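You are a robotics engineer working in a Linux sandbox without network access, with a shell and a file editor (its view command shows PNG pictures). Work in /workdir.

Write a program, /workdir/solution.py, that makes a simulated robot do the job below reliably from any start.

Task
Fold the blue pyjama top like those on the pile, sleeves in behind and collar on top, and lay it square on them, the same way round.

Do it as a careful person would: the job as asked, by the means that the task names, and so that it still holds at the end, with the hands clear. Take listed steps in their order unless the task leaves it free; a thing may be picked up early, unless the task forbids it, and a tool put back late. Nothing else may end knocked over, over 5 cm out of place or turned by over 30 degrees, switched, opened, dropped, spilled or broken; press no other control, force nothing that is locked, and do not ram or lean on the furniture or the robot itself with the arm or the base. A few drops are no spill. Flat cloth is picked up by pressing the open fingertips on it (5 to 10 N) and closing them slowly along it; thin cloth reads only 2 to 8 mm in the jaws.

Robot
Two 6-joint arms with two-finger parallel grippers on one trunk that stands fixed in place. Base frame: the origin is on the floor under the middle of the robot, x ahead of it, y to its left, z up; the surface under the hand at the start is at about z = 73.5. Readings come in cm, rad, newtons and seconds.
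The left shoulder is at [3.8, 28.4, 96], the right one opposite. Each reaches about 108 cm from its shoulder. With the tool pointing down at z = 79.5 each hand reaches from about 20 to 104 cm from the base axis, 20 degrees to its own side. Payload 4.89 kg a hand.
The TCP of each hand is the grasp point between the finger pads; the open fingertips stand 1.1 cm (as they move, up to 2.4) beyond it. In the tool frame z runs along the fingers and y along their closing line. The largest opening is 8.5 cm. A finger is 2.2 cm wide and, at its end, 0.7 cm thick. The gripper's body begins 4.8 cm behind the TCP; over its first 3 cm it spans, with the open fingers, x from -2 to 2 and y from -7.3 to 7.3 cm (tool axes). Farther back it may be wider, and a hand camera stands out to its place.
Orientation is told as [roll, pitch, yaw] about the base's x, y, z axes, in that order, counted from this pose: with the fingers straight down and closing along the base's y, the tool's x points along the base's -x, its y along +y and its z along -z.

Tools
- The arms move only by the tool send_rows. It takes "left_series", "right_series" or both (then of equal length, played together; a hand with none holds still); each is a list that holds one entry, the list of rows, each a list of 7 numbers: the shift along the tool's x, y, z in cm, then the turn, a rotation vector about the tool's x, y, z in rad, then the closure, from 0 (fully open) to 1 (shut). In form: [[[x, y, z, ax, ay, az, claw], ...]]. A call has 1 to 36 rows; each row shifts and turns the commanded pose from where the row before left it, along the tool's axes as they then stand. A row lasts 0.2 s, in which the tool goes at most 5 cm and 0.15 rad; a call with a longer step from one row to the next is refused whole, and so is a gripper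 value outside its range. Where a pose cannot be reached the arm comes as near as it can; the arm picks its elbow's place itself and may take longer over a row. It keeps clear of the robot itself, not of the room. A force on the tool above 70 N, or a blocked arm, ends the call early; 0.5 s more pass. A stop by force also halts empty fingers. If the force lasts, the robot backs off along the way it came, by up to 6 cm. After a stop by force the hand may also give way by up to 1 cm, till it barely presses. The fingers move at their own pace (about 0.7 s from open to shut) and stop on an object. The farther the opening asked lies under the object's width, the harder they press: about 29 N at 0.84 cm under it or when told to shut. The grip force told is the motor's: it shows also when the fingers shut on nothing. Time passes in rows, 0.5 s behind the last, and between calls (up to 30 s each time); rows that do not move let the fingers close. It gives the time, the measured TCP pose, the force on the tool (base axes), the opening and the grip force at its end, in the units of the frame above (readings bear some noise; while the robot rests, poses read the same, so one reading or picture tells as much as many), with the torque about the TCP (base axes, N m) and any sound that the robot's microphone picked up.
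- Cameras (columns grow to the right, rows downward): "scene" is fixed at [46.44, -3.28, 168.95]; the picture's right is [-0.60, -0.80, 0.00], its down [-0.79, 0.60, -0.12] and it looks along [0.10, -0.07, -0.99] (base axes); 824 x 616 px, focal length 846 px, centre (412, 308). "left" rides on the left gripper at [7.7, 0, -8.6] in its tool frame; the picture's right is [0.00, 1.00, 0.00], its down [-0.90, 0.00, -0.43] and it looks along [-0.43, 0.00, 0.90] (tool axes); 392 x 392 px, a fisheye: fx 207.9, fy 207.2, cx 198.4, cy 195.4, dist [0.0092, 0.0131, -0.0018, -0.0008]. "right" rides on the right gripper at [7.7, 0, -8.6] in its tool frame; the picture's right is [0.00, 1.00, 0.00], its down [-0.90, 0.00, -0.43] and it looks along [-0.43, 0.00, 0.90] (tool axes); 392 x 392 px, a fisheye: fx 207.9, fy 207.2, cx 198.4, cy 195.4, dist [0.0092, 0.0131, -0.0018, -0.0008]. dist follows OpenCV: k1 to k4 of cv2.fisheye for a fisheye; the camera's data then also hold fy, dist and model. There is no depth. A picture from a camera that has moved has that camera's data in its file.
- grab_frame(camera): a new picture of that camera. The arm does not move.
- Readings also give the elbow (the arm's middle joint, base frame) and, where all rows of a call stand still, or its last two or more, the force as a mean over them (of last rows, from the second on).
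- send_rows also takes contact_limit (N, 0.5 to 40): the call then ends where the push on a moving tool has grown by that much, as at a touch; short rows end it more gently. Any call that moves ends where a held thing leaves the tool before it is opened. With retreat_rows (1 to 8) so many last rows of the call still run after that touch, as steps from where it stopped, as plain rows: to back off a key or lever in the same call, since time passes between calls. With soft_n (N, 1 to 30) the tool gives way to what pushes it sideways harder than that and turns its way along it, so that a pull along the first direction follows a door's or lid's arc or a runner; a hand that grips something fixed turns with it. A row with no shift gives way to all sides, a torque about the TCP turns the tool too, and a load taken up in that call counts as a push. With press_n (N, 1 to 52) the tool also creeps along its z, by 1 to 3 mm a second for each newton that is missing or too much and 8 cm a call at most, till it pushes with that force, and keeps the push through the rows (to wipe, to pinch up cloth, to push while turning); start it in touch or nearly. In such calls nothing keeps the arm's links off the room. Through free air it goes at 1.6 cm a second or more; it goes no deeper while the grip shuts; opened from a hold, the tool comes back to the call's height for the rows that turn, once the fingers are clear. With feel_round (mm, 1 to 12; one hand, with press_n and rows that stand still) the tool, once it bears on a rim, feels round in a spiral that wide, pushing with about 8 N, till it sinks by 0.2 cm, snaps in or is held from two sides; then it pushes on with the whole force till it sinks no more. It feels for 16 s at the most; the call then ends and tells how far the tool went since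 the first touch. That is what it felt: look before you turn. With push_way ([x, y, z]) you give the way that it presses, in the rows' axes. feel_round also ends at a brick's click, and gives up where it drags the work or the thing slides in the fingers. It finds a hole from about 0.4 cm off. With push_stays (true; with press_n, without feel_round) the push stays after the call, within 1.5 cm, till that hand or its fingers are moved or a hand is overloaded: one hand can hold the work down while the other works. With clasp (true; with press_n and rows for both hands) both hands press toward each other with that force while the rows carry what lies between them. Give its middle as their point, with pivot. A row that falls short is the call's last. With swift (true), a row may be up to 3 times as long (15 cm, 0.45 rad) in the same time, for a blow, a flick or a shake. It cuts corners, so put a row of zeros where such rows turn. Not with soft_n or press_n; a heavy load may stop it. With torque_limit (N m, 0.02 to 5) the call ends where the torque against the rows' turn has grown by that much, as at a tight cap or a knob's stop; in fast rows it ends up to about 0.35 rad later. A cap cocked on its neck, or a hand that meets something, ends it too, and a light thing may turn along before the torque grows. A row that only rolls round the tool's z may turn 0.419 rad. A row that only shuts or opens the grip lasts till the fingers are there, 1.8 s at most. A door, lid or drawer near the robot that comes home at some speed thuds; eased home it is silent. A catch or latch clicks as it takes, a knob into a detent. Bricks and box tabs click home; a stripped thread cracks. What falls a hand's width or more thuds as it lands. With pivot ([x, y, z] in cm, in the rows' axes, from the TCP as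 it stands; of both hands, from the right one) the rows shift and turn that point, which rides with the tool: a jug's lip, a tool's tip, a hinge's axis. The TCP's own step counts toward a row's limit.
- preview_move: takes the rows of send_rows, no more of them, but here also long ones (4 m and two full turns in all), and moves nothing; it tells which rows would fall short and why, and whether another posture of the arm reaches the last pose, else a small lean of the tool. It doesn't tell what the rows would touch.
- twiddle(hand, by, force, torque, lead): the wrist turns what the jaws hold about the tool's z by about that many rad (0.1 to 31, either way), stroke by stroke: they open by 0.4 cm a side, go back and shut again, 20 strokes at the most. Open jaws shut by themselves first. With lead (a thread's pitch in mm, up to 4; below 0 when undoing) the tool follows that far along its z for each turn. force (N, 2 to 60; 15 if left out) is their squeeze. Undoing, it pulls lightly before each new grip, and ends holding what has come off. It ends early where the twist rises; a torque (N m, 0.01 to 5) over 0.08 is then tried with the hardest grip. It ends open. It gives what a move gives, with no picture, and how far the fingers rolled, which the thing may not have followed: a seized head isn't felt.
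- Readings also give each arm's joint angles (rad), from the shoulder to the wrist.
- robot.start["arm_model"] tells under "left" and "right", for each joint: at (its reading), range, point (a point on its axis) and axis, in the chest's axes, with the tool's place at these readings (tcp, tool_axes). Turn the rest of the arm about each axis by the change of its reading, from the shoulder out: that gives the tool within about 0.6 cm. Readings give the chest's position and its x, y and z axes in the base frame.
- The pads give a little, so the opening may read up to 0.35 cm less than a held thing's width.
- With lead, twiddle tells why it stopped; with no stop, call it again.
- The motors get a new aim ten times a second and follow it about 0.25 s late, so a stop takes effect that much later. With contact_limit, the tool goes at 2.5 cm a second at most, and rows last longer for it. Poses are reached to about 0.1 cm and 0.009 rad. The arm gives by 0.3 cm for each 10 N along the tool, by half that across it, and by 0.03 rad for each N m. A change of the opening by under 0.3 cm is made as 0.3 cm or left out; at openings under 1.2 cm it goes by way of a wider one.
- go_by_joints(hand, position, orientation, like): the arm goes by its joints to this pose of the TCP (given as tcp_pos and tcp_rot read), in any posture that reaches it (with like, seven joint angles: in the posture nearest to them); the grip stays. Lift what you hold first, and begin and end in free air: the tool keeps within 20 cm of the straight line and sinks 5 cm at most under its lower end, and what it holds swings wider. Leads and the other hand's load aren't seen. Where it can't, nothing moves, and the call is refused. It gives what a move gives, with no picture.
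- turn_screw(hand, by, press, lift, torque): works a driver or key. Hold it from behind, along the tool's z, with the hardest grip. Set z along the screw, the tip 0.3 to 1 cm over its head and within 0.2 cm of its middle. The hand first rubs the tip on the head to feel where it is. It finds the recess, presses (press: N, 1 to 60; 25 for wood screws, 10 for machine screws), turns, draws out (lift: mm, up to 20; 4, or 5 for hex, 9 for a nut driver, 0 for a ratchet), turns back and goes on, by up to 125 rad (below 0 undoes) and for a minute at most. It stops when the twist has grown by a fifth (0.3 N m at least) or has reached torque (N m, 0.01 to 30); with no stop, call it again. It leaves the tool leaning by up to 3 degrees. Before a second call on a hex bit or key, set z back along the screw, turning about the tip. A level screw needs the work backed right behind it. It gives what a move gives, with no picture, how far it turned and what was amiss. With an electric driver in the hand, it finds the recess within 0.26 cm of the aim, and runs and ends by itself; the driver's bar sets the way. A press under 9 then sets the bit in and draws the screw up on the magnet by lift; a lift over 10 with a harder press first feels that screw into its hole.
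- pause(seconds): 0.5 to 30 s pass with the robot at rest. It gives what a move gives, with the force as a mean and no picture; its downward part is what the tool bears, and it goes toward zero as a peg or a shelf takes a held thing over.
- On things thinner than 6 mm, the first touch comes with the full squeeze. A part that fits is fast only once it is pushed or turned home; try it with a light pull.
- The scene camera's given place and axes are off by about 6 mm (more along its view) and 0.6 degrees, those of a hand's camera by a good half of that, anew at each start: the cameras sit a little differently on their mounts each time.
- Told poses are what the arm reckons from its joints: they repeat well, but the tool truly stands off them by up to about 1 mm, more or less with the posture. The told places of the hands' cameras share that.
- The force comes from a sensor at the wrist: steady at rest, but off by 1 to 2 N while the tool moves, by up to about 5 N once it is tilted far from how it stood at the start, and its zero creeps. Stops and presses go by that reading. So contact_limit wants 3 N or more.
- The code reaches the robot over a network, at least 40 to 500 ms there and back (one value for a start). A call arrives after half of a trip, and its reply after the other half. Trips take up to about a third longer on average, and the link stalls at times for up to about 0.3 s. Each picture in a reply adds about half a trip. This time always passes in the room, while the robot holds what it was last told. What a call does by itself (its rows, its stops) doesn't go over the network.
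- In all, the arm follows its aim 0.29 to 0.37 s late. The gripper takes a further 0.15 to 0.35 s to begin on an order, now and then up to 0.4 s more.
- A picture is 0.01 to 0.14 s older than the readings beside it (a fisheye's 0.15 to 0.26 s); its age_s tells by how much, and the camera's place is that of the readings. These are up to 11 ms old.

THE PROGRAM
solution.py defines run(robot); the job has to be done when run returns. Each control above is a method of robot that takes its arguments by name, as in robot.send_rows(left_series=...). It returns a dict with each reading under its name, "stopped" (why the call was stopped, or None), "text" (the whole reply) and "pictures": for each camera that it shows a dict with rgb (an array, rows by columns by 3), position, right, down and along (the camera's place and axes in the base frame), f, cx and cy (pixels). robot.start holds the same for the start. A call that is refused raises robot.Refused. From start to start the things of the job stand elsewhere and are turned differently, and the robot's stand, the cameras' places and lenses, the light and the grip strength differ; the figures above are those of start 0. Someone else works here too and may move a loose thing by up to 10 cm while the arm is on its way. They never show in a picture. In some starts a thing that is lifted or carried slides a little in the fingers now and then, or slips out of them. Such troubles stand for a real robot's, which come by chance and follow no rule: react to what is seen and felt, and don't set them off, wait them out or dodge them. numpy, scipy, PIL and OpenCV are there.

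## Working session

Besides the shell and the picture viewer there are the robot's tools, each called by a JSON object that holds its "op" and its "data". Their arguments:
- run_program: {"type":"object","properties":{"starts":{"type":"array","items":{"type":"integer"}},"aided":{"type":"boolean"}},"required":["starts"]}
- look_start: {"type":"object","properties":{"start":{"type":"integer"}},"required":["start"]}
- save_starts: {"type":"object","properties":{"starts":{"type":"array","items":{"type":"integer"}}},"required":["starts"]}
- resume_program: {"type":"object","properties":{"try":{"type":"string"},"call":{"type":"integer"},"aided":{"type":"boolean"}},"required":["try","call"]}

Start 0 reads:
time: 0.0
left_tcp_pos: [60.71, 19.82, 104.82]
left_tcp_rot: [0.004, 0.003, -0.002]
left_force: [0.0, 0.0, 0.0]
left_torque: [0.0, 0.0, 0.0]
left_finger_gap: 8.53
left_gripper_force: 0.0
left_joint angles: [0.157, 0.22, 0.0, 1.567, 1.784, 1.574, 0.155]
left_elbow: [15.1, 39.89, 137.5]
right_tcp_pos: [62.86, -34.99, 103.35]
right_tcp_rot: [0.0, 0.0, -0.002]
right_force: [0.0, 0.0, 0.0]
right_torque: [0.0, 0.0, 0.0]
right_finger_gap: 8.53
right_gripper_force: 0.0
right_joint angles: [-0.113, 0.187, 0.0, 1.648, 1.833, 1.571, -0.112]
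right_elbow: [13.91, -42.19, 137.8]
chest position: [-0.0, -0.0, 96.01]
chest axes: [[1.0, -0.0004, 0.0], [0.0004, 1.0, 0.0], [0.0, 0.0, 1.0]]
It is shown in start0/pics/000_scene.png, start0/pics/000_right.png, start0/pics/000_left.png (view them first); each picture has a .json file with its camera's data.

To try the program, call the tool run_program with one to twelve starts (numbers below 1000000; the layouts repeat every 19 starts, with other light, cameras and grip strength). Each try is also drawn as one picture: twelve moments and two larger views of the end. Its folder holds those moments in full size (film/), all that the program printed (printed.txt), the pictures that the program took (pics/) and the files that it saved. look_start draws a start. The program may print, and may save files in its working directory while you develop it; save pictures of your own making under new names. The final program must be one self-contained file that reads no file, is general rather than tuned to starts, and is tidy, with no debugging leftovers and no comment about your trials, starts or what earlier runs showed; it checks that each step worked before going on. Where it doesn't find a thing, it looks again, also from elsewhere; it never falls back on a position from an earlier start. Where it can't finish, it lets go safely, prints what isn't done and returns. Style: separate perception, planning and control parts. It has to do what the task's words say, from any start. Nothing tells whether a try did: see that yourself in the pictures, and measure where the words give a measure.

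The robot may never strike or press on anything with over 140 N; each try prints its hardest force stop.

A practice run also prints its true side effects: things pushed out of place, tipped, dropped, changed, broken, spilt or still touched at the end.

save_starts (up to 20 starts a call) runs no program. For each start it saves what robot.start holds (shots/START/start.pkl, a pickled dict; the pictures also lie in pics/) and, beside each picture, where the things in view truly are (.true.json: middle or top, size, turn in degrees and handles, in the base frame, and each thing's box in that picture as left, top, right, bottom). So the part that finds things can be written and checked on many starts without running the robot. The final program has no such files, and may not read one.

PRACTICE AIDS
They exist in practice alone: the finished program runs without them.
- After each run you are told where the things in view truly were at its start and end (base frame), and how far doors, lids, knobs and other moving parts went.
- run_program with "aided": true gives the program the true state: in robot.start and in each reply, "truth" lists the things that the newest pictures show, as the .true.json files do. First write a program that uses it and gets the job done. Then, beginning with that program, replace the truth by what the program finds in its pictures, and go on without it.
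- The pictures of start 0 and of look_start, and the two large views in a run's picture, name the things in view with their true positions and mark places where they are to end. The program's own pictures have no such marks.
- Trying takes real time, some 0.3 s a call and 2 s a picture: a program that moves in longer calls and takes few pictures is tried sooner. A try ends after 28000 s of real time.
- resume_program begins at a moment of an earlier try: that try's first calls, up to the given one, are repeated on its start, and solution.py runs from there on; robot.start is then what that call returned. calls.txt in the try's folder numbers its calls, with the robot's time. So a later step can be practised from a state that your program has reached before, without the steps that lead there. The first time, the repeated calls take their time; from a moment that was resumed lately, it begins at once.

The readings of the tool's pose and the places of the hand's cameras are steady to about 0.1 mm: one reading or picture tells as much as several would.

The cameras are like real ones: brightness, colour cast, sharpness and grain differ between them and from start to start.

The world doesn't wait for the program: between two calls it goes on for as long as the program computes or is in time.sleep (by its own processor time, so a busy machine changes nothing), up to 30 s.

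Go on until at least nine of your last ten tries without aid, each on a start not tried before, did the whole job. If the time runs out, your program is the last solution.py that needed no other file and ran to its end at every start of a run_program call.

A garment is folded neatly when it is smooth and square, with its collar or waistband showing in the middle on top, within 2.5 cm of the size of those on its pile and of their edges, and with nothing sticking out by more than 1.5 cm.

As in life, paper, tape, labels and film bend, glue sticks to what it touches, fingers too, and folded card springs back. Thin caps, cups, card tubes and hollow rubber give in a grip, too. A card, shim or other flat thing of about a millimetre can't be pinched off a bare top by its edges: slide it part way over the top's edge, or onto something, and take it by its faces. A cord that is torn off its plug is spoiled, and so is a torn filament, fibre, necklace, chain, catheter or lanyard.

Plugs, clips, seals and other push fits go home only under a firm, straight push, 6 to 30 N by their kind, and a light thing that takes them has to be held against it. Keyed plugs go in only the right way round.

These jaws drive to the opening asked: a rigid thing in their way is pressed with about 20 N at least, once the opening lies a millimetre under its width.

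```bash
cd /workdir; ls -laR . | head -50; cat start0/pics/*.json; nproc; free -g; python3 -c "import numpy, scipy, cv2, PIL; print(numpy.__version__, scipy.__version__, cv2.__version__, PIL.__version__)"; pip list 2>/dev/null
```

```text
.:
total 16
drwxr-xr-x  4 agent agent 4096 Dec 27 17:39 .
drwxr-xr-x 22 root  root  4096 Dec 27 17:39 ..
drwxr-xr-x  2 agent agent 4096 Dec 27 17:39 pics
drwxr-xr-x  3 agent agent 4096 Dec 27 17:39 start0

./pics:
total 8
drwxr-xr-x 2 agent agent 4096 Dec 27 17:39 .
drwxr-xr-x 4 agent agent 4096 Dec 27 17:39 ..

./start0:
total 12
drwxr-xr-x 3 agent agent 4096 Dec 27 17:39 .
drwxr-xr-x 4 agent agent 4096 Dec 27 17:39 ..
drwxr-xr-x 2 agent agent 4096 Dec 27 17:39 pics

./start0/pics:
total 1100
drwxr-xr-x 2 agent agent   4096 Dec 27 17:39 .
drwxr-xr-x 3 agent agent   4096 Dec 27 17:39 ..
-rw-r--r-- 1 agent agent    269 Jan  1  1970 000_left.json
-rw-r--r-- 1 agent agent 217701 Jan  1  1970 000_left.png
-rw-r--r-- 1 agent agent    272 Jan  1  1970 000_right.json
-rw-r--r-- 1 agent agent 181209 Jan  1  1970 000_right.png
-rw-r--r-- 1 agent agent    197 Jan  1  1970 000_scene.json
-rw-r--r-- 1 agent agent 696956 Jan  1  1970 000_scene.png
{"position": [53.07, 19.8, 113.47], "right": [0.0017, 1.0, 0.0038], "down": [0.9048, -0.0032, 0.4258], "along": [0.4258, 0.0026, -0.9048], "f": 207.9, "cx": 198.4, "cy": 195.4, "fy": 207.2, "dist": [0.0092, 0.0131, -0.0018, -0.0008], "model": "fisheye", "age_s": 0.182}{"position": [55.25, -34.95, 111.97], "right": [0.0016, 1.0, -0.0003], "down": [0.9035, -0.0012, 0.4284], "along": [0.4284, -0.001, -0.9035], "f": 207.9, "cx": 198.4, "cy": 195.4, "fy": 207.2, "dist": [0.0092, 0.0131, -0.0018, -0.0008], "model": "fisheye", "age_s": 0.182}{"position": [46.44, -3.28, 168.95], "right": [-0.6021, -0.7984, 0.0],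 "down": [-0.7925, 0.5976, -0.1214], "along": [0.0969, -0.0731, -0.9926], "f": 846.2, "cx": 412.0, "cy": 308.0, "age_s": 0.049}2
               total        used        free      shared  buff/cache   available
Mem:               3           0           3           0           0           3
Swap:              0           0           0
2.3.5 1.16.1 4.12.0 12.3.0
```

View /workdir/start0/pics/000_scene.png

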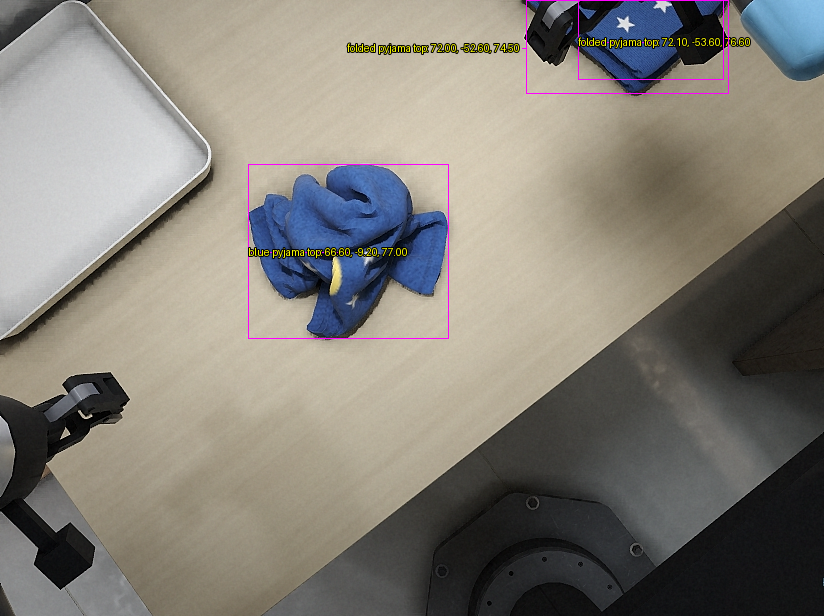

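View /workdir/start0/pics/000_right.png

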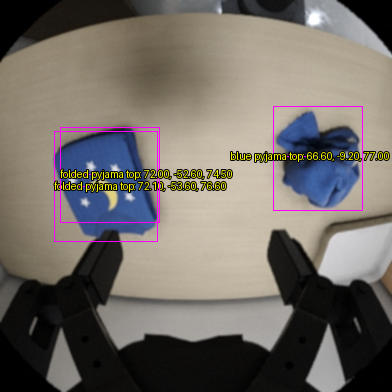

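View /workdir/start0/pics/000_left.png

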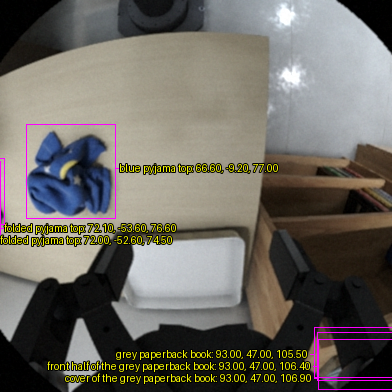

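{"op": "save_starts", "data": {"starts": [0,1,2,3,4,5,6,7,8,9,10,11,12,13,14,15,16,17,18]}}

```text
shots/0: start.pkl, pics/000_scene.true.json, pics/000_right.true.json, pics/000_left.true.json
shots/1: start.pkl, pics/000_scene.true.json, pics/000_right.true.json, pics/000_left.true.json
shots/2: start.pkl, pics/000_scene.true.json, pics/000_right.true.json, pics/000_left.true.json
shots/3: start.pkl, pics/000_scene.true.json, pics/000_right.true.json, pics/000_left.true.json
shots/4: start.pkl, pics/000_scene.true.json, pics/000_right.true.json, pics/000_left.true.json
shots/5: start.pkl, pics/000_scene.true.json, pics/000_right.true.json, pics/000_left.true.json
shots/6: start.pkl, pics/000_scene.true.json, pics/000_right.true.json, pics/000_left.true.json
shots/7: start.pkl, pics/000_scene.true.json, pics/000_right.true.json, pics/000_left.true.json
shots/8: start.pkl, pics/000_scene.true.json, pics/000_right.true.json, pics/000_left.true.json
shots/9: start.pkl, pics/000_scene.true.json, pics/000_right.true.json, pics/000_left.true.json
shots/10: start.pkl, pics/000_scene.true.json, pics/000_right.true.json, pics/000_left.true.json
shots/11: start.pkl, pics/000_scene.true.json, pics/000_right.true.json, pics/000_left.true.json
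shots/12: start.pkl, pics/000_scene.true.json, pics/000_right.true.json, pics/000_left.true.json
shots/13: start.pkl, pics/000_scene.true.json, pics/000_right.true.json, pics/000_left.true.json
shots/14: start.pkl, pics/000_scene.true.json, pics/000_right.true.json, pics/000_left.true.json
shots/15: start.pkl, pics/000_scene.true.json, pics/000_right.true.json, pics/000_left.true.json
shots/16: start.pkl, pics/000_scene.true.json, pics/000_right.true.json, pics/000_left.true.json
shots/17: start.pkl, pics/000_scene.true.json, pics/000_right.true.json, pics/000_left.true.json
shots/18: start.pkl, pics/000_scene.true.json, pics/000_right.true.json, pics/000_left.true.json
```

```bash
cd /workdir; ls -R shots | head -40
```

```text
shots:
0
1
10
11
12
13
14
15
16
17
18
2
3
4
5
6
7
8
9

shots/0:
pics
start.pkl

shots/0/pics:
000_left.json
000_left.png
000_left.true.json
000_right.json
000_right.png
000_right.true.json
000_scene.json
000_scene.png
000_scene.true.json

shots/1:
pics
start.pkl
```

```bash
cd /workdir; cat shots/0/pics/*.true.json; echo; python3 -c "
import pickle,numpy as np
d=pickle.load(open('shots/0/start.pkl','rb'))
for k,v in d.items():
    if k=='pictures':
        for c,p in v.items(): print(c,{a:(b if a!='rgb' else b.shape) for a,b in p.items()})
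    else: print(k,repr(v))
"
mkdir -p v; python3 -c "
import cv2,numpy as np
for name,rng in (('a',range(0,6)),('b',range(6,12)),('c',range(12,19))):
    rows=[]
    for s in rng:
        a=cv2.imread(f'shots/{s}/pics/000_scene.png');a=cv2.resize(a,(524,392))
        cv2.putText(a,str(s),(10,30),0,1,(0,0,255),2)
        rows.append(np.hstack([a,cv2.imread(f'shots/{s}/pics/000_left.png'),cv2.imread(f'shots/{s}/pics/000_right.png')]))
    if len(rows)%2: rows.append(rows[0]*0)
    im=np.vstack([np.hstack(rows[i:i+2]) for i in range(0,len(rows),2)])
    cv2.imwrite(f'v/{name}.jpg',cv2.resize(im,None,fx=0.76,fy=0.76,interpolation=cv2.INTER_AREA))
"
```

```text
{"time_s": 0.0, "things": [{"name": "blue pyjama top", "centre": [66.6, -9.2, 77.0], "corners": [[70.4, -17.4, 73.7], [75.8, -2.0, 74.6], [60.0, 0.1, 73.6], [57.0, -15.4, 74.0]], "top_z": 85.2, "own_corners": [[67.8, -13.7, 73.8], [67.9, -9.5, 73.6], [73.1, -3.6, 73.6], [56.7, -12.7, 73.6]], "lies_open": 0.21, "neck": [64.4, -4.1, 74.1], "box": [26, 124, 115, 218]}, {"name": "folded pyjama top", "centre": [72.1, -53.6, 76.6], "size": [18.9, 22.9, 2.1], "yaw": -80.0, "tilt": 0, "foot_top_z": [75.6, 77.7], "box": [-43, 161, 0, 233]}, {"name": "folded pyjama top", "centre": [72.0, -52.6, 74.5], "size": [18.9, 22.9, 2.1], "yaw": -82.0, "tilt": 0, "foot_top_z": [73.3, 75.7], "box": [-40, 158, 4, 224]}, {"name": "grey paperback book", "centre": [93.0, 47.0, 105.5], "size": [12.9, 19.8, 1.0], "yaw": -84.0, "tilt": 0, "foot_top_z": [105.0, 106.0], "box": [314, 327, 397, 377]}, {"name": "front half of the grey paperback book", "centre": [93.0, 47.0, 106.4], "handles": [[93.7, 40.7, 106.4]], "moves": "turns", "axis": [-0.99, -0.1, 0.0], "pivot": [92.3, 53.4, 106.0], "now": -0.0, "shut_open": [0.0, 180.0], "box": [317, 332, 400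, 380]}, {"name": "cover of the grey paperback book", "centre": [93.0, 47.0, 106.9], "handles": [[93.7, 40.7, 107.0]], "moves": "turns", "axis": [-0.99, -0.1, 0.0], "pivot": [92.3, 53.4, 107.0], "now": -0.0, "shut_open": [0.0, 180.0], "box": [318, 339, 397, 389]}]}{"time_s": 0.0, "things": [{"name": "blue pyjama top", "centre": [66.6, -9.2, 77.0], "corners": [[70.4, -17.4, 73.7], [75.8, -2.0, 74.6], [60.0, 0.1, 73.6], [57.0, -15.4, 74.0]], "top_z": 85.2, "own_corners": [[67.8, -13.7, 73.8], [67.9, -9.5, 73.6], [73.1, -3.6, 73.6], [56.7, -12.7, 73.6]], "lies_open": 0.21, "neck": [64.4, -4.1, 74.1], "box": [273, 106, 362, 210]}, {"name": "folded pyjama top", "centre": [72.1, -53.6, 76.6], "size": [18.9, 22.9, 2.1], "yaw": -80.0, "tilt": 0, "foot_top_z": [75.6, 77.7], "box": [54, 131, 157, 241]}, {"name": "folded pyjama top", "centre": [72.0, -52.6, 74.5], "size": [18.9, 22.9, 2.1], "yaw": -82.0, "tilt": 0, "foot_top_z": [73.3, 75.7], "box": [60, 127, 159, 222]}, {"name": "grey paperback book", "centre": [93.0, 47.0, 105.5], "size": [12.9, 19.8, 1.0], "yaw": -84.0, "tilt": 0, "foot_top_z": [105.0, 106.0]}, {"name": "front half of the grey paperback book", "centre": [93.0, 47.0, 106.4], "handles": [[93.7, 40.7, 106.4]], "moves": "turns", "axis": [-0.99, -0.1, 0.0], "pivot": [92.3, 53.4, 106.0], "now": -0.0, "shut_open": [0.0, 180.0]}, {"name": "cover of the grey paperback book", "centre": [93.0, 47.0, 106.9], "handles": [[93.7, 40.7, 107.0]], "moves": "turns", "axis": [-0.99, -0.1, 0.0], "pivot": [92.3, 53.4, 107.0], "now": -0.0, "shut_open": [0.0, 180.0]}]}{"time_s": 0.0, "things": [{"name": "blue pyjama top", "centre": [66.6, -9.2, 77.0], "corners": [[70.4, -17.4, 73.7], [75.8, -2.0, 74.6], [60.0, 0.1, 73.6], [57.0, -15.4, 74.0]], "top_z": 85.2, "own_corners": [[67.8, -13.7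, 73.8], [67.9, -9.5, 73.6], [73.1, -3.6, 73.6], [56.7, -12.7, 73.6]], "lies_open": 0.21, "neck": [64.4, -4.1, 74.1], "box": [248, 164, 448, 338]}, {"name": "folded pyjama top", "centre": [72.1, -53.6, 76.6], "size": [18.9, 22.9, 2.1], "yaw": -80.0, "tilt": 0, "foot_top_z": [75.6, 77.7], "box": [578, 0, 723, 79]}, {"name": "folded pyjama top", "centre": [72.0, -52.6, 74.5], "size": [18.9, 22.9, 2.1], "yaw": -82.0, "tilt": 0, "foot_top_z": [73.3, 75.7], "box": [526, 0, 728, 93]}, {"name": "grey paperback book", "centre": [93.0, 47.0, 105.5], "size": [12.9, 19.8, 1.0], "yaw": -84.0, "tilt": 0, "foot_top_z": [105.0, 106.0]}, {"name": "front half of the grey paperback book", "centre": [93.0, 47.0, 106.4], "handles": [[93.7, 40.7, 106.4]], "moves": "turns", "axis": [-0.99, -0.1, 0.0], "pivot": [92.3, 53.4, 106.0], "now": -0.0, "shut_open": [0.0, 180.0]}, {"name": "cover of the grey paperback book", "centre": [93.0, 47.0, 106.9], "handles": [[93.7, 40.7, 107.0]], "moves": "turns", "axis": [-0.99, -0.1, 0.0], "pivot": [92.3, 53.4, 107.0], "now": -0.0, "shut_open": [0.0, 180.0]}]}
stopped None
text 'time: 0.0\nleft_tcp_pos: [60.71, 19.82, 104.82]\nleft_tcp_rot: [0.004, 0.003, -0.002]\nleft_force: [0.0, 0.0, 0.0]\nleft_torque: [0.0, 0.0, 0.0]\nleft_finger_gap: 8.53\nleft_gripper_force: 0.0\nleft_joint angles: [0.157, 0.22, 0.0, 1.567, 1.784, 1.574, 0.155]\nleft_elbow: [15.1, 39.89, 137.5]\nright_tcp_pos: [62.86, -34.99, 103.35]\nright_tcp_rot: [0.0, 0.0, -0.002]\nright_force: [0.0, 0.0, 0.0]\nright_torque: [0.0, 0.0, 0.0]\nright_finger_gap: 8.53\nright_gripper_force: 0.0\nright_joint angles: [-0.113, 0.187, 0.0, 1.648, 1.833, 1.571, -0.112]\nright_elbow: [13.91, -42.19, 137.8]\nchest position: [-0.0, -0.0, 96.01]\nchest axes: [[1.0, -0.0004, 0.0], [0.0004, 1.0, 0.0], [0.0, 0.0, 1.0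]]'
time 0.0
left_tcp_pos [60.71, 19.82, 104.82]
left_tcp_rot [0.004, 0.003, -0.002]
left_force [0.0, 0.0, 0.0]
left_torque [0.0, 0.0, 0.0]
left_finger_gap 8.53
left_gripper_force 0.0
left_joint angles [0.157, 0.22, 0.0, 1.567, 1.784, 1.574, 0.155]
left_elbow [15.1, 39.89, 137.5]
right_tcp_pos [62.86, -34.99, 103.35]
right_tcp_rot [0.0, 0.0, -0.002]
right_force [0.0, 0.0, 0.0]
right_torque [0.0, 0.0, 0.0]
right_finger_gap 8.53
right_gripper_force 0.0
right_joint angles [-0.113, 0.187, 0.0, 1.648, 1.833, 1.571, -0.112]
right_elbow [13.91, -42.19, 137.8]
chest position [-0.0, -0.0, 96.01]
chest axes [[1.0, -0.0004, 0.0], [0.0004, 1.0, 0.0], [0.0, 0.0, 1.0]]
scene {'position': array([ 46.44,  -3.28, 168.95]), 'right': array([-0.6021, -0.7984,  0.    ]), 'down': array([-0.7925,  0.5976, -0.1214]), 'along': array([ 0.0969, -0.0731, -0.9926]), 'f': 846.2, 'cx': 412.0, 'cy': 308.0, 'age_s': 0.049, 'rgb': (616, 824, 3)}
right {'position': array([ 55.25, -34.95, 111.97]), 'right': array([ 1.6e-03,  1.0e+00, -3.0e-04]), 'down': array([ 0.9035, -0.0012,  0.4284]), 'along': array([ 0.4284, -0.001 , -0.9035]), 'f': 207.9, 'cx': 198.4, 'cy': 195.4, 'fy': 207.2, 'dist': array([ 0.0092,  0.0131, -0.0018, -0.0008]), 'model': 'fisheye', 'age_s': 0.182, 'rgb': (392, 392, 3)}
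left {'position': array([ 53.07,  19.8 , 113.47]), 'right': array([0.0017, 1.    , 0.0038]), 'down': array([ 0.9048, -0.0032,  0.4258]), 'along': array([ 0.4258,  0.0026, -0.9048]), 'f': 207.9, 'cx': 198.4, 'cy': 195.4, 'fy': 207.2, 'dist': array([ 0.0092,  0.0131, -0.0018, -0.0008]), 'model': 'fisheye', 'age_s': 0.182, 'rgb': (392, 392, 3)}
arm_model {'left': {'at': [0.15708, 0.22009, 0.0, 1.56696, 1.78355, 1.57446, 0.15586], 'range': [[-2.96706, 2.96706], [-1.65806, 1.95477], [0.0, 0.0], [0.03491, 2.86234], [-1.15192, 4.76475], [-2.96706, 2.96706], [-3.05433, 3.05433]], 'point': [[6.0, 42.0, 0.0], [3.84, 28.37, 0.0], [3.84, 28.37, 0.0], [15.05, 39.86, 41.48], [52.87, 33.86, 33.06], [50.88, 21.32, 33.06], [60.73, 19.8, 23.03]], 'axis': [[0.0, 0.0, -1.0], [0.1565, 0.9877, 0.0], [0.0, 0.0, 0.0], [0.1565, 0.9877, 0.0], [-0.1565, -0.9877, 0.0], [0.9877, -0.1565, -0.0035], [0.0028, -0.0041, 1.0]], 'slides': [False, False, False, False, False, False, False], 'tcp': [60.69, 19.86, 8.82], 'tool_axes': [[-1.0, 0.0012, 0.0028], [0.0012, 1.0, 0.0041], [-0.0028, 0.0041, -1.0]]}, 'right': {'at': [-0.11275, 0.18623, 0.0, 1.64724, 1.83347, 1.5708, -0.11153], 'range': [[-2.96706, 2.96706], [-1.65806, 1.95477], [0.0, 0.0], [0.03491, 2.86234], [-1.15192, 4.76475], [-2.96706, 2.96706], [-3.05433, 3.05433]], 'point': [[6.0, -42.0, 0.0], [7.55, -28.29, 0.0], [7.55, -28.29, 0.0], [13.9, -42.19, 41.77], [51.51, -46.45, 31.59], [52.94, -33.83, 31.59], [62.88, -34.96, 21.59]], 'axis': [[0.0, 0.0, 1.0], [0.1126, 0.9936, 0.0], [0.0, 0.0, 0.0], [0.1126, 0.9936, 0.0], [-0.1126, -0.9936, 0.0], [-0.9936, 0.1126, 0.0001], [-0.0001, 0.0001, -1.0]], 'slides': [False, False, False, False, False, False, False], 'tcp': [62.88, -34.96, 7.38], 'tool_axes': [[-1.0, 0.0013, 0.0001], [0.0013, 1.0, 0.0001], [-0.0001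, 0.0001, -1.0]]}}
```

View /workdir/v/a.jpg

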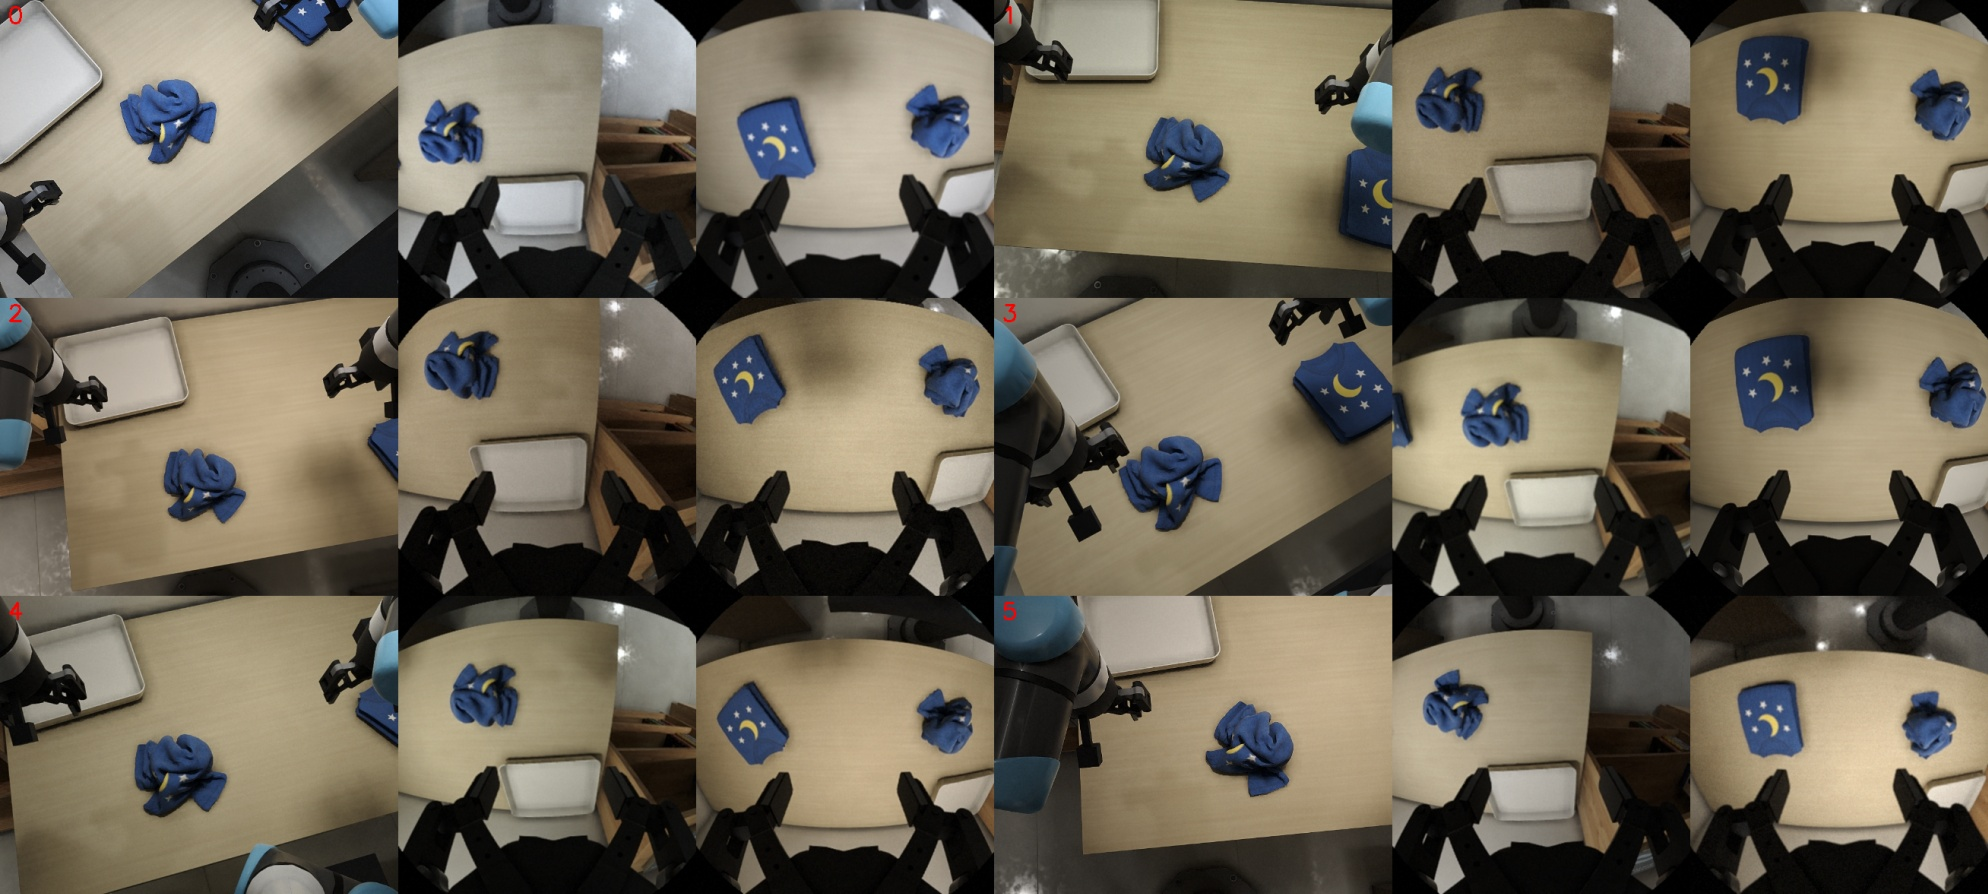

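View /workdir/v/b.jpg

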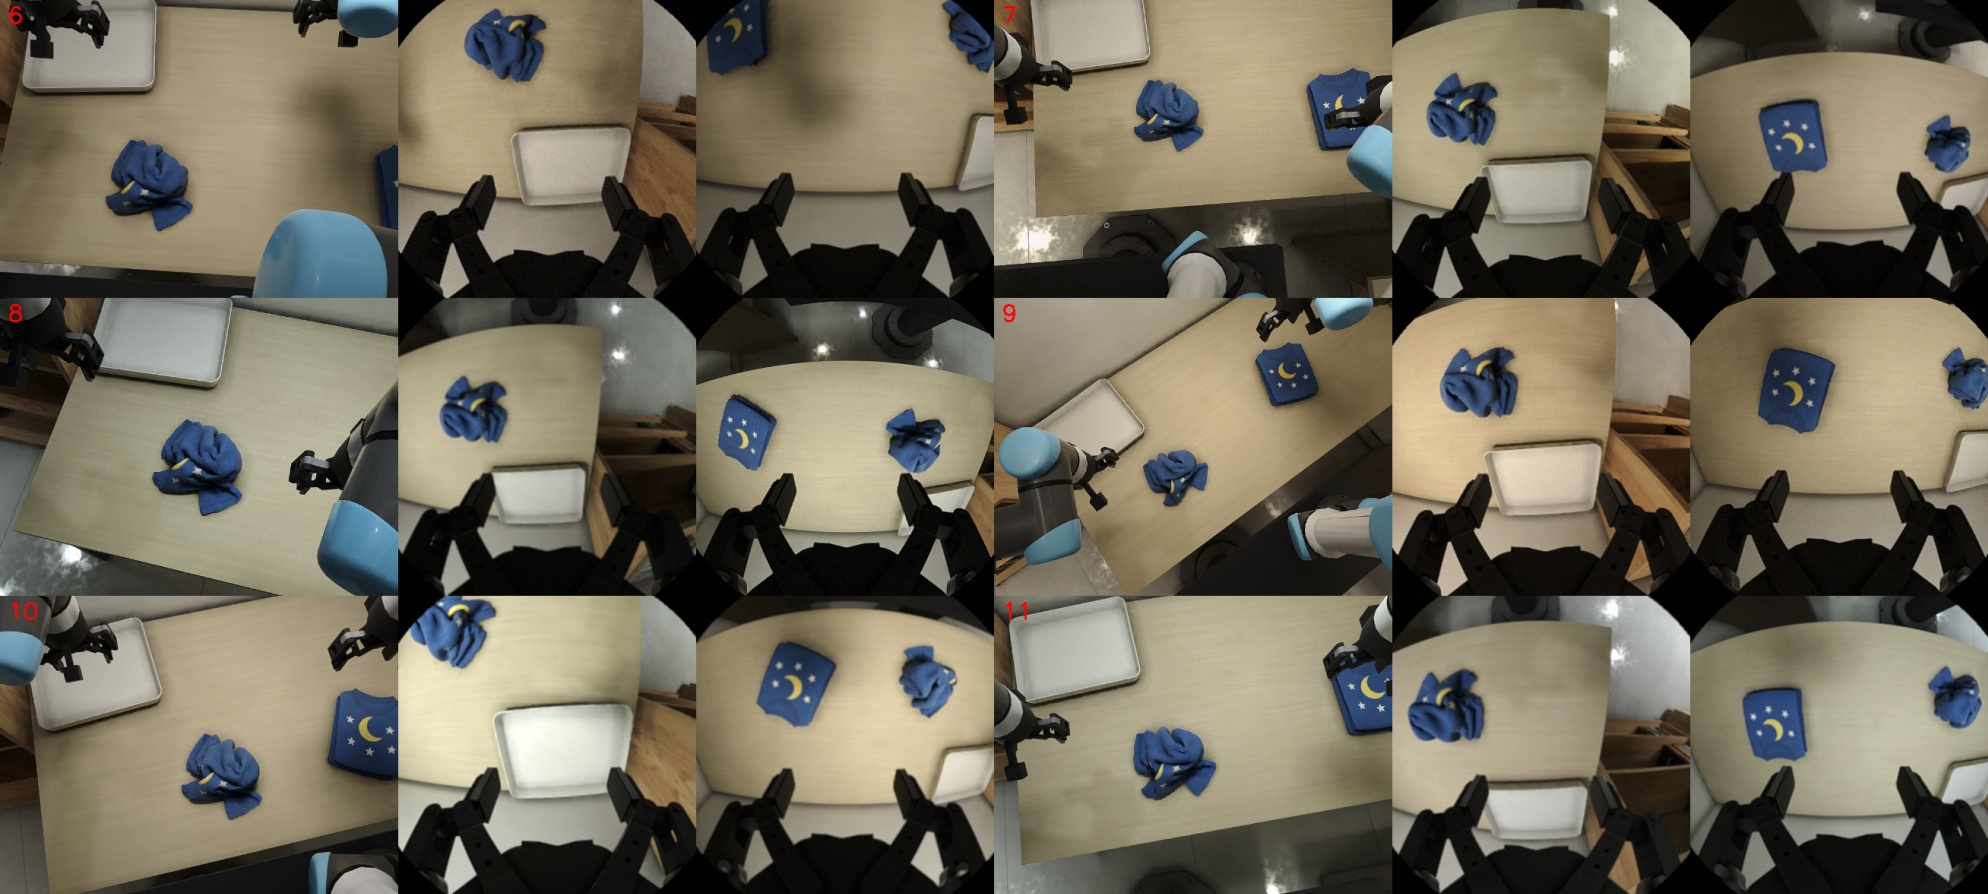

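View /workdir/v/c.jpg

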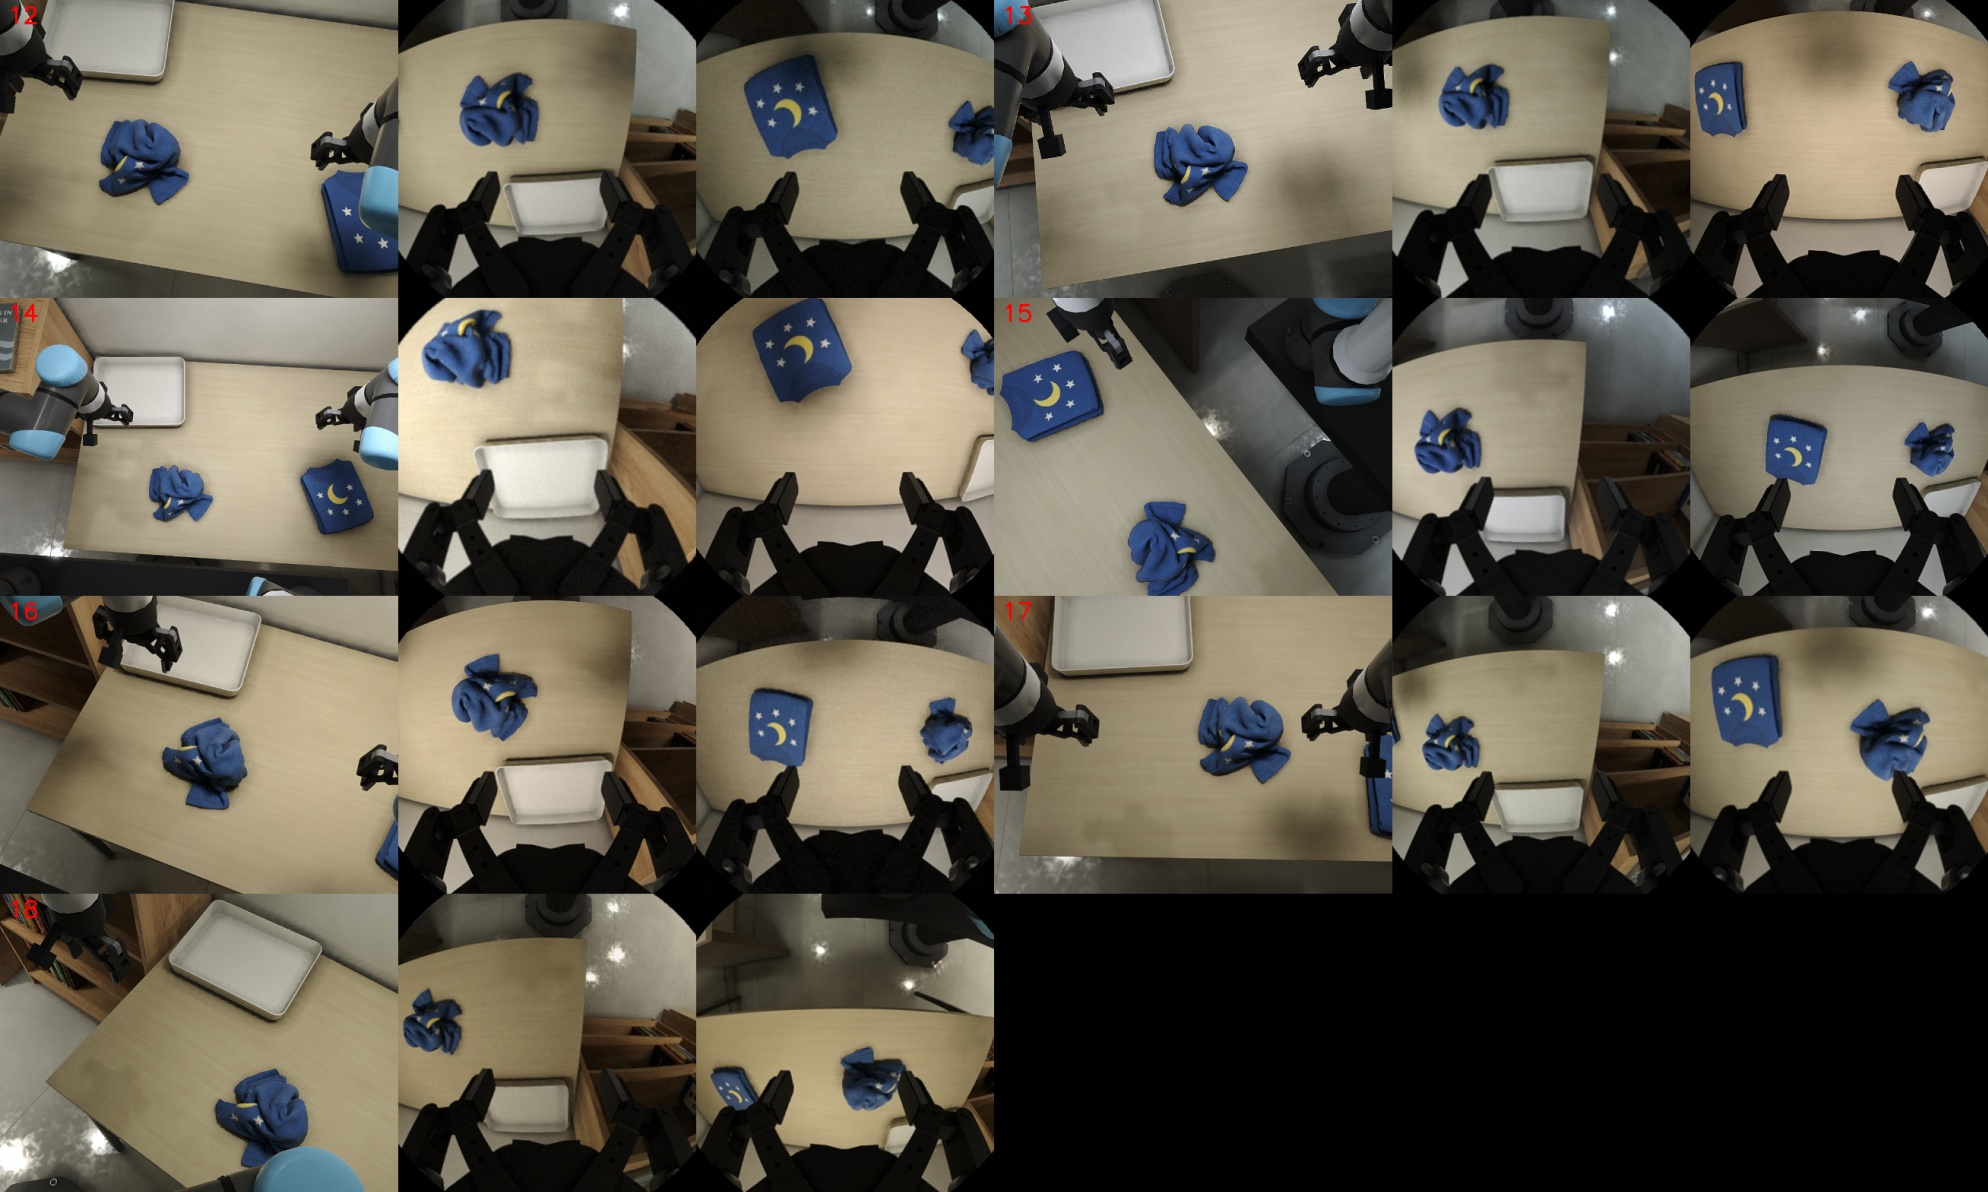

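```bash
cd /workdir; python3 -c "
import json,pickle,numpy as np
for s in range(19):
    T={}
    for c in ('scene','left','right'):
        for t in json.load(open(f'shots/{s}/pics/000_{c}.true.json'))['things']:
            T[(t['name'],tuple(t['centre']))]=t
    d=pickle.load(open(f'shots/{s}/start.pkl','rb'))
    p=d['pictures']['scene']
    print(s,'cam',p['position'],p['f'],p['rgb'].shape,'L',d['left_tcp_pos'],'R',d['right_tcp_pos'],d['chest position'], np.round(d['chest axes'][0],3))
    for (n,_),t in T.items():
        if 'blue' in n: print('   ',t['centre'],t['own_corners'],t['neck'],t['top_z'],t['lies_open'])
        elif 'folded' in n: print('   F',t['centre'],t['size'],t['yaw'],t['foot_top_z'])
        elif 'book' not in n: print('   ',n,t['centre'])
"
python3 -c "
import cv2,numpy as np
a=cv2.imread('shots/0/pics/000_scene.png')[140:360,230:470]
b=cv2.imread('shots/3/pics/000_scene.png')[70:320,590:824]
c=cv2.imread('shots/15/pics/000_scene.png')[80:330,0:250]
cv2.imwrite('v/a.jpg',np.hstack([cv2.resize(x,(650,650),interpolation=cv2.INTER_CUBIC) for x in (a,b,c)]))
"
```

```text
0 cam [ 46.44  -3.28 168.95] 846.2 (616, 824, 3) L [60.71, 19.82, 104.82] R [62.86, -34.99, 103.35] [-0.0, -0.0, 96.01] [ 1. -0.  0.]
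    [66.6, -9.2, 77.0] [[67.8, -13.7, 73.8], [67.9, -9.5, 73.6], [73.1, -3.6, 73.6], [56.7, -12.7, 73.6]] [64.4, -4.1, 74.1] 85.2 0.21
   F [72.1, -53.6, 76.6] [18.9, 22.9, 2.1] -80.0 [75.6, 77.7]
   F [72.0, -52.6, 74.5] [18.9, 22.9, 2.1] -82.0 [73.3, 75.7]
1 cam [ 25.84 -25.34 169.24] 842.4 (616, 824, 3) L [55.93, 3.8, 107.02] R [54.35, -50.41, 104.71] [0.02, -0.0, 95.99] [1. 0. 0.]
    [52.8, -21.9, 77.0] [[54.0, -26.3, 73.8], [54.1, -22.2, 73.6], [59.3, -16.3, 73.6], [42.9, -25.3, 73.6]] [50.6, -16.8, 74.2] 85.2 0.21
   F [45.9, -68.9, 76.6] [18.9, 22.9, 2.1] -99.0 [75.6, 77.7]
   F [45.7, -69.1, 74.5] [18.9, 22.9, 2.1] -101.0 [73.3, 75.7]
    laundry tub [83.7, 4.0, 75.7]
2 cam [ 34.61   0.72 170.82] 771.6 (616, 824, 3) L [62.13, 19.6, 106.25] R [57.67, -32.85, 106.37] [-0.0, -0.01, 96.01] [ 1. -0.  0.]
    [49.9, -2.9, 77.0] [[51.0, -7.4, 73.8], [51.2, -3.2, 73.6], [56.5, 2.6, 73.6], [40.0, -6.2, 73.6]] [47.8, 2.2, 74.1] 85.3 0.21
    laundry tub [83.7, 14.0, 75.7]
   F [49.4, -60.1, 76.6] [18.9, 22.9, 2.1] -67.0 [75.6, 77.7]
   F [49.1, -59.9, 74.5] [18.9, 22.9, 2.1] -69.0 [73.3, 75.7]
3 cam [ 27.75  -6.32 162.98] 846.2 (616, 824, 3) L [47.43, -0.53, 110.68] R [57.27, -45.29, 101.42] [0.01, 0.01, 96.01] [ 1. -0.  0.]
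    [51.9, -14.5, 77.0] [[54.2, -18.5, 73.8], [53.2, -14.4, 73.6], [56.6, -7.4, 73.6], [43.3, -20.4, 73.6]] [48.4, -10.2, 74.1] 85.2 0.21
   F [50.8, -61.0, 76.6] [18.9, 22.9, 2.1] -88.0 [75.6, 77.7]
   F [50.7, -60.6, 74.5] [18.9, 22.9, 2.1] -91.0 [73.3, 75.7]
4 cam [ 13.32 -16.53 164.87] 846.2 (616, 824, 3) L [47.41, -1.63, 110.0] R [40.73, -51.55, 106.55] [-0.01, 0.01, 95.99] [1. 0. 0.]
    [45.9, -20.6, 77.0] [[47.4, -25.0, 73.8], [47.2, -20.9, 73.6], [52.1, -14.7, 73.6], [36.2, -24.5, 73.6]] [43.5, -15.7, 74.2] 85.2 0.21
   F [46.7, -79.8, 76.6] [18.9, 22.9, 2.1] -60.0 [75.6, 77.7]
   F [46.3, -79.9, 74.5] [18.9, 22.9, 2.1] -62.0 [73.3, 75.7]
5 cam [ 35.67   2.15 169.41] 846.2 (616, 824, 3) L [54.32, 14.05, 111.06] R [47.69, -41.18, 108.2] [-0.02, -0.01, 96.01] [1. 0. 0.]
    [54.9, -13.7, 77.0] [[53.8, -18.2, 73.8], [55.9, -14.6, 73.6], [63.3, -11.9, 73.6], [44.6, -11.9, 73.6]] [55.4, -8.2, 74.2] 85.2 0.21
   F [53.1, -62.0, 76.6] [18.9, 22.9, 2.1] -87.0 [75.6, 77.7]
   F [53.0, -61.6, 74.5] [18.9, 22.9, 2.1] -90.0 [73.3, 75.7]
6 cam [ 17.83 -18.56 167.76] 846.2 (616, 824, 3) L [55.61, 6.84, 107.5] R [63.09, -39.02, 102.6] [0.01, 0.01, 96.0] [1. 0. 0.]
    [39.0, -4.5, 77.0] [[39.7, -9.1, 73.8], [40.2, -5.0, 73.6], [46.0, 0.3, 73.6], [28.8, -6.9, 73.6]] [37.3, 0.7, 74.2] 85.3 0.21
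    laundry tub [73.7, 14.0, 75.7]
   F [39.9, -67.0, 76.6] [18.9, 22.9, 2.1] -88.0 [75.6, 77.7]
7 cam [ 34.22 -32.11 172.91] 693.3 (616, 824, 3) L [55.88, -4.26, 107.35] R [43.79, -64.25, 108.82] [-0.0, 0.0, 96.0] [1. 0. 0.]
    [56.4, -27.3, 77.0] [[56.7, -31.9, 73.8], [57.6, -27.8, 73.6], [63.7, -22.9, 73.6], [46.0, -28.9, 73.6]] [55.1, -21.9, 74.1] 85.2 0.21
   F [53.9, -78.8, 76.6] [18.9, 22.9, 2.1] -84.0 [75.6, 77.7]
   F [53.9, -78.1, 74.5] [18.9, 22.9, 2.1] -87.0 [73.3, 75.7]
    laundry tub [83.7, -6.0, 75.7]
8 cam [ 26.99 -25.06 162.89] 846.2 (616, 824, 3) L [55.95, 3.31, 108.9] R [45.92, -40.08, 108.07] [-0.01, -0.0, 96.02] [1. 0. 0.]
    [57.6, -18.6, 77.0] [[58.4, -23.2, 73.8], [58.8, -19.1, 73.6], [64.6, -13.7, 73.6], [47.4, -21.1, 73.6]] [55.9, -13.4, 74.1] 85.2 0.2
9 cam [ 35.18  -6.66 174.63] 592.0 (616, 824, 3) L [55.34, 8.62, 106.37] R [59.69, -49.91, 109.6] [-0.01, -0.0, 95.99] [1. 0. 0.]
    [48.9, -7.7, 77.0] [[50.5, -12.1, 73.8], [50.2, -7.9, 73.6], [54.9, -1.6, 73.6], [39.4, -11.9, 73.6]] [46.3, -2.8, 74.2] 85.2 0.2
   F [56.1, -63.2, 76.6] [18.9, 22.9, 2.1] -108.0 [75.6, 77.7]
   F [55.9, -62.7, 74.5] [18.9, 22.9, 2.1] -111.0 [73.3, 75.7]
    laundry tub [78.7, 9.0, 75.7]
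10 cam [ 20.39  -4.06 168.62] 773.3 (616, 824, 3) L [61.2, 10.28, 103.0] R [46.31, -38.57, 110.37] [0.01, -0.01, 96.01] [1. 0. 0.]
    [39.3, -14.1, 77.0] [[38.5, -18.7, 73.8], [40.4, -15.0, 73.6], [47.6, -11.9, 73.6], [28.9, -13.0, 73.6]] [39.5, -8.6, 74.2] 85.3 0.2
    laundry tub [73.7, 14.0, 75.7]
   F [41.4, -53.8, 76.6] [18.9, 22.9, 2.1] -117.0 [75.6, 77.7]
   F [41.2, -53.0, 74.5] [18.9, 22.9, 2.1] -119.0 [73.3, 75.7]
11 cam [ 29.93 -14.47 171.45] 787.2 (616, 824, 3) L [54.79, 11.74, 101.64] R [56.1, -49.0, 108.23] [0.0, 0.0, 96.02] [1. 0. 0.]
    [53.5, -12.6, 77.0] [[55.3, -16.9, 73.8], [54.8, -12.7, 73.6], [59.3, -6.2, 73.6], [44.1, -17.2, 73.6]] [50.8, -7.8, 74.1] 85.2 0.21
   F [63.2, -69.3, 76.6] [18.9, 22.9, 2.1] -89.0 [75.6, 77.7]
   F [63.1, -68.9, 74.5] [18.9, 22.9, 2.1] -91.0 [73.3, 75.7]
    laundry tub [88.7, 9.0, 75.7]
12 cam [ 31.66 -20.2  165.01] 846.2 (616, 824, 3) L [61.62, 10.66, 103.72] R [57.02, -41.03, 100.98] [-0.0, 0.0, 95.99] [1. 0. 0.]
    [62.2, -2.1, 77.0] [[64.1, -6.3, 73.8], [63.5, -2.2, 73.6], [67.6, 4.5, 73.6], [53.0, -7.2, 73.6]] [59.1, 2.5, 74.2] 85.2 0.2
   F [56.6, -54.4, 76.6] [18.9, 22.9, 2.1] -74.0 [75.6, 77.7]
   F [56.4, -53.6, 74.5] [18.9, 22.9, 2.1] -77.0 [73.3, 75.7]
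    laundry tub [93.7, 14.0, 75.7]
13 cam [ 30.84  -0.81 166.24] 846.2 (616, 824, 3) L [54.18, 14.4, 108.84] R [54.4, -28.15, 106.52] [-0.0, 0.01, 96.0] [ 1. -0.  0.]
    [51.6, -5.0, 77.0] [[53.4, -9.2, 73.8], [52.8, -5.1, 73.6], [57.2, 1.5, 73.6], [42.2, -9.7, 73.6]] [48.7, -0.3, 74.2] 85.2 0.2
14 cam [ 29.19 -10.23 174.17] 614.6 (616, 824, 3) L [53.94, 15.2, 100.75] R [55.64, -44.5, 102.65] [0.02, -0.0, 96.0] [1. 0. 0.]
    [39.5, -2.9, 77.0] [[41.8, -6.9, 73.8], [40.8, -2.8, 73.6], [44.2, 4.3, 73.6], [30.9, -8.8, 73.6]] [36.0, 1.4, 74.2] 85.2 0.2
   F [41.6, -55.1, 76.6] [18.9, 22.9, 2.1] -69.0 [75.6, 77.7]
    laundry tub [73.7, 14.0, 75.7]
   F [41.3, -54.7, 74.5] [18.9, 22.9, 2.1] -72.0 [73.3, 75.7]
15 cam [ 57.16 -22.73 172.75] 846.2 (616, 824, 3) L [55.96, 3.0, 103.55] R [50.0, -56.77, 110.49] [-0.01, -0.01, 96.0] [1. 0. 0.]
    [64.7, -24.5, 77.0] [[66.6, -28.7, 73.8], [66.0, -24.6, 73.6], [70.0, -17.9, 73.6], [55.5, -29.7, 73.6]] [61.6, -19.9, 74.1] 85.2 0.2
   F [65.5, -72.1, 76.6] [18.9, 22.9, 2.1] -105.0 [75.6, 77.7]
   F [65.3, -71.9, 74.5] [18.9, 22.9, 2.1] -107.0 [73.3, 75.7]
16 cam [ 18.31 -23.42 162.43] 846.2 (616, 824, 3) L [56.01, 1.76, 104.53] R [45.82, -43.78, 106.43] [0.01, -0.01, 95.99] [1. 0. 0.]
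    [54.1, -12.5, 77.0] [[53.1, -17.0, 73.8], [55.1, -13.3, 73.6], [62.4, -10.5, 73.6], [43.8, -10.9, 73.6]] [54.5, -6.9, 74.1] 85.3 0.21
   F [53.2, -64.1, 76.6] [18.9, 22.9, 2.1] -104.0 [75.6, 77.7]
   F [53.0, -63.9, 74.5] [18.9, 22.9, 2.1] -106.0 [73.3, 75.7]
    laundry tub [83.7, 4.0, 75.7]
17 cam [ 35.48  -4.56 162.45] 846.2 (616, 824, 3) L [53.71, 15.97, 107.98] R [57.57, -27.73, 100.21] [0.01, 0.0, 96.0] [ 1. -0.  0.]
    [65.8, -14.7, 77.0] [[67.3, -19.1, 73.8], [67.1, -14.9, 73.6], [72.0, -8.7, 73.6], [56.1, -18.6, 73.6]] [63.4, -9.7, 74.1] 85.2 0.2
   F [55.1, -51.1, 76.6] [18.9, 22.9, 2.1] -92.0 [75.6, 77.7]
   F [54.9, -51.0, 74.5] [18.9, 22.9, 2.1] -95.0 [73.3, 75.7]
18 cam [ 30.67 -45.19 161.1 ] 846.2 (616, 824, 3) L [55.64, -6.87, 106.1] R [37.31, -50.26, 103.39] [-0.01, -0.01, 96.01] [ 1. -0.  0.]
    [60.8, -43.0, 77.0] [[60.8, -47.6, 73.8], [62.0, -43.6, 73.6], [68.5, -39.3, 73.6], [50.4, -43.7, 73.6]] [60.0, -37.5, 74.1] 85.2 0.21
```

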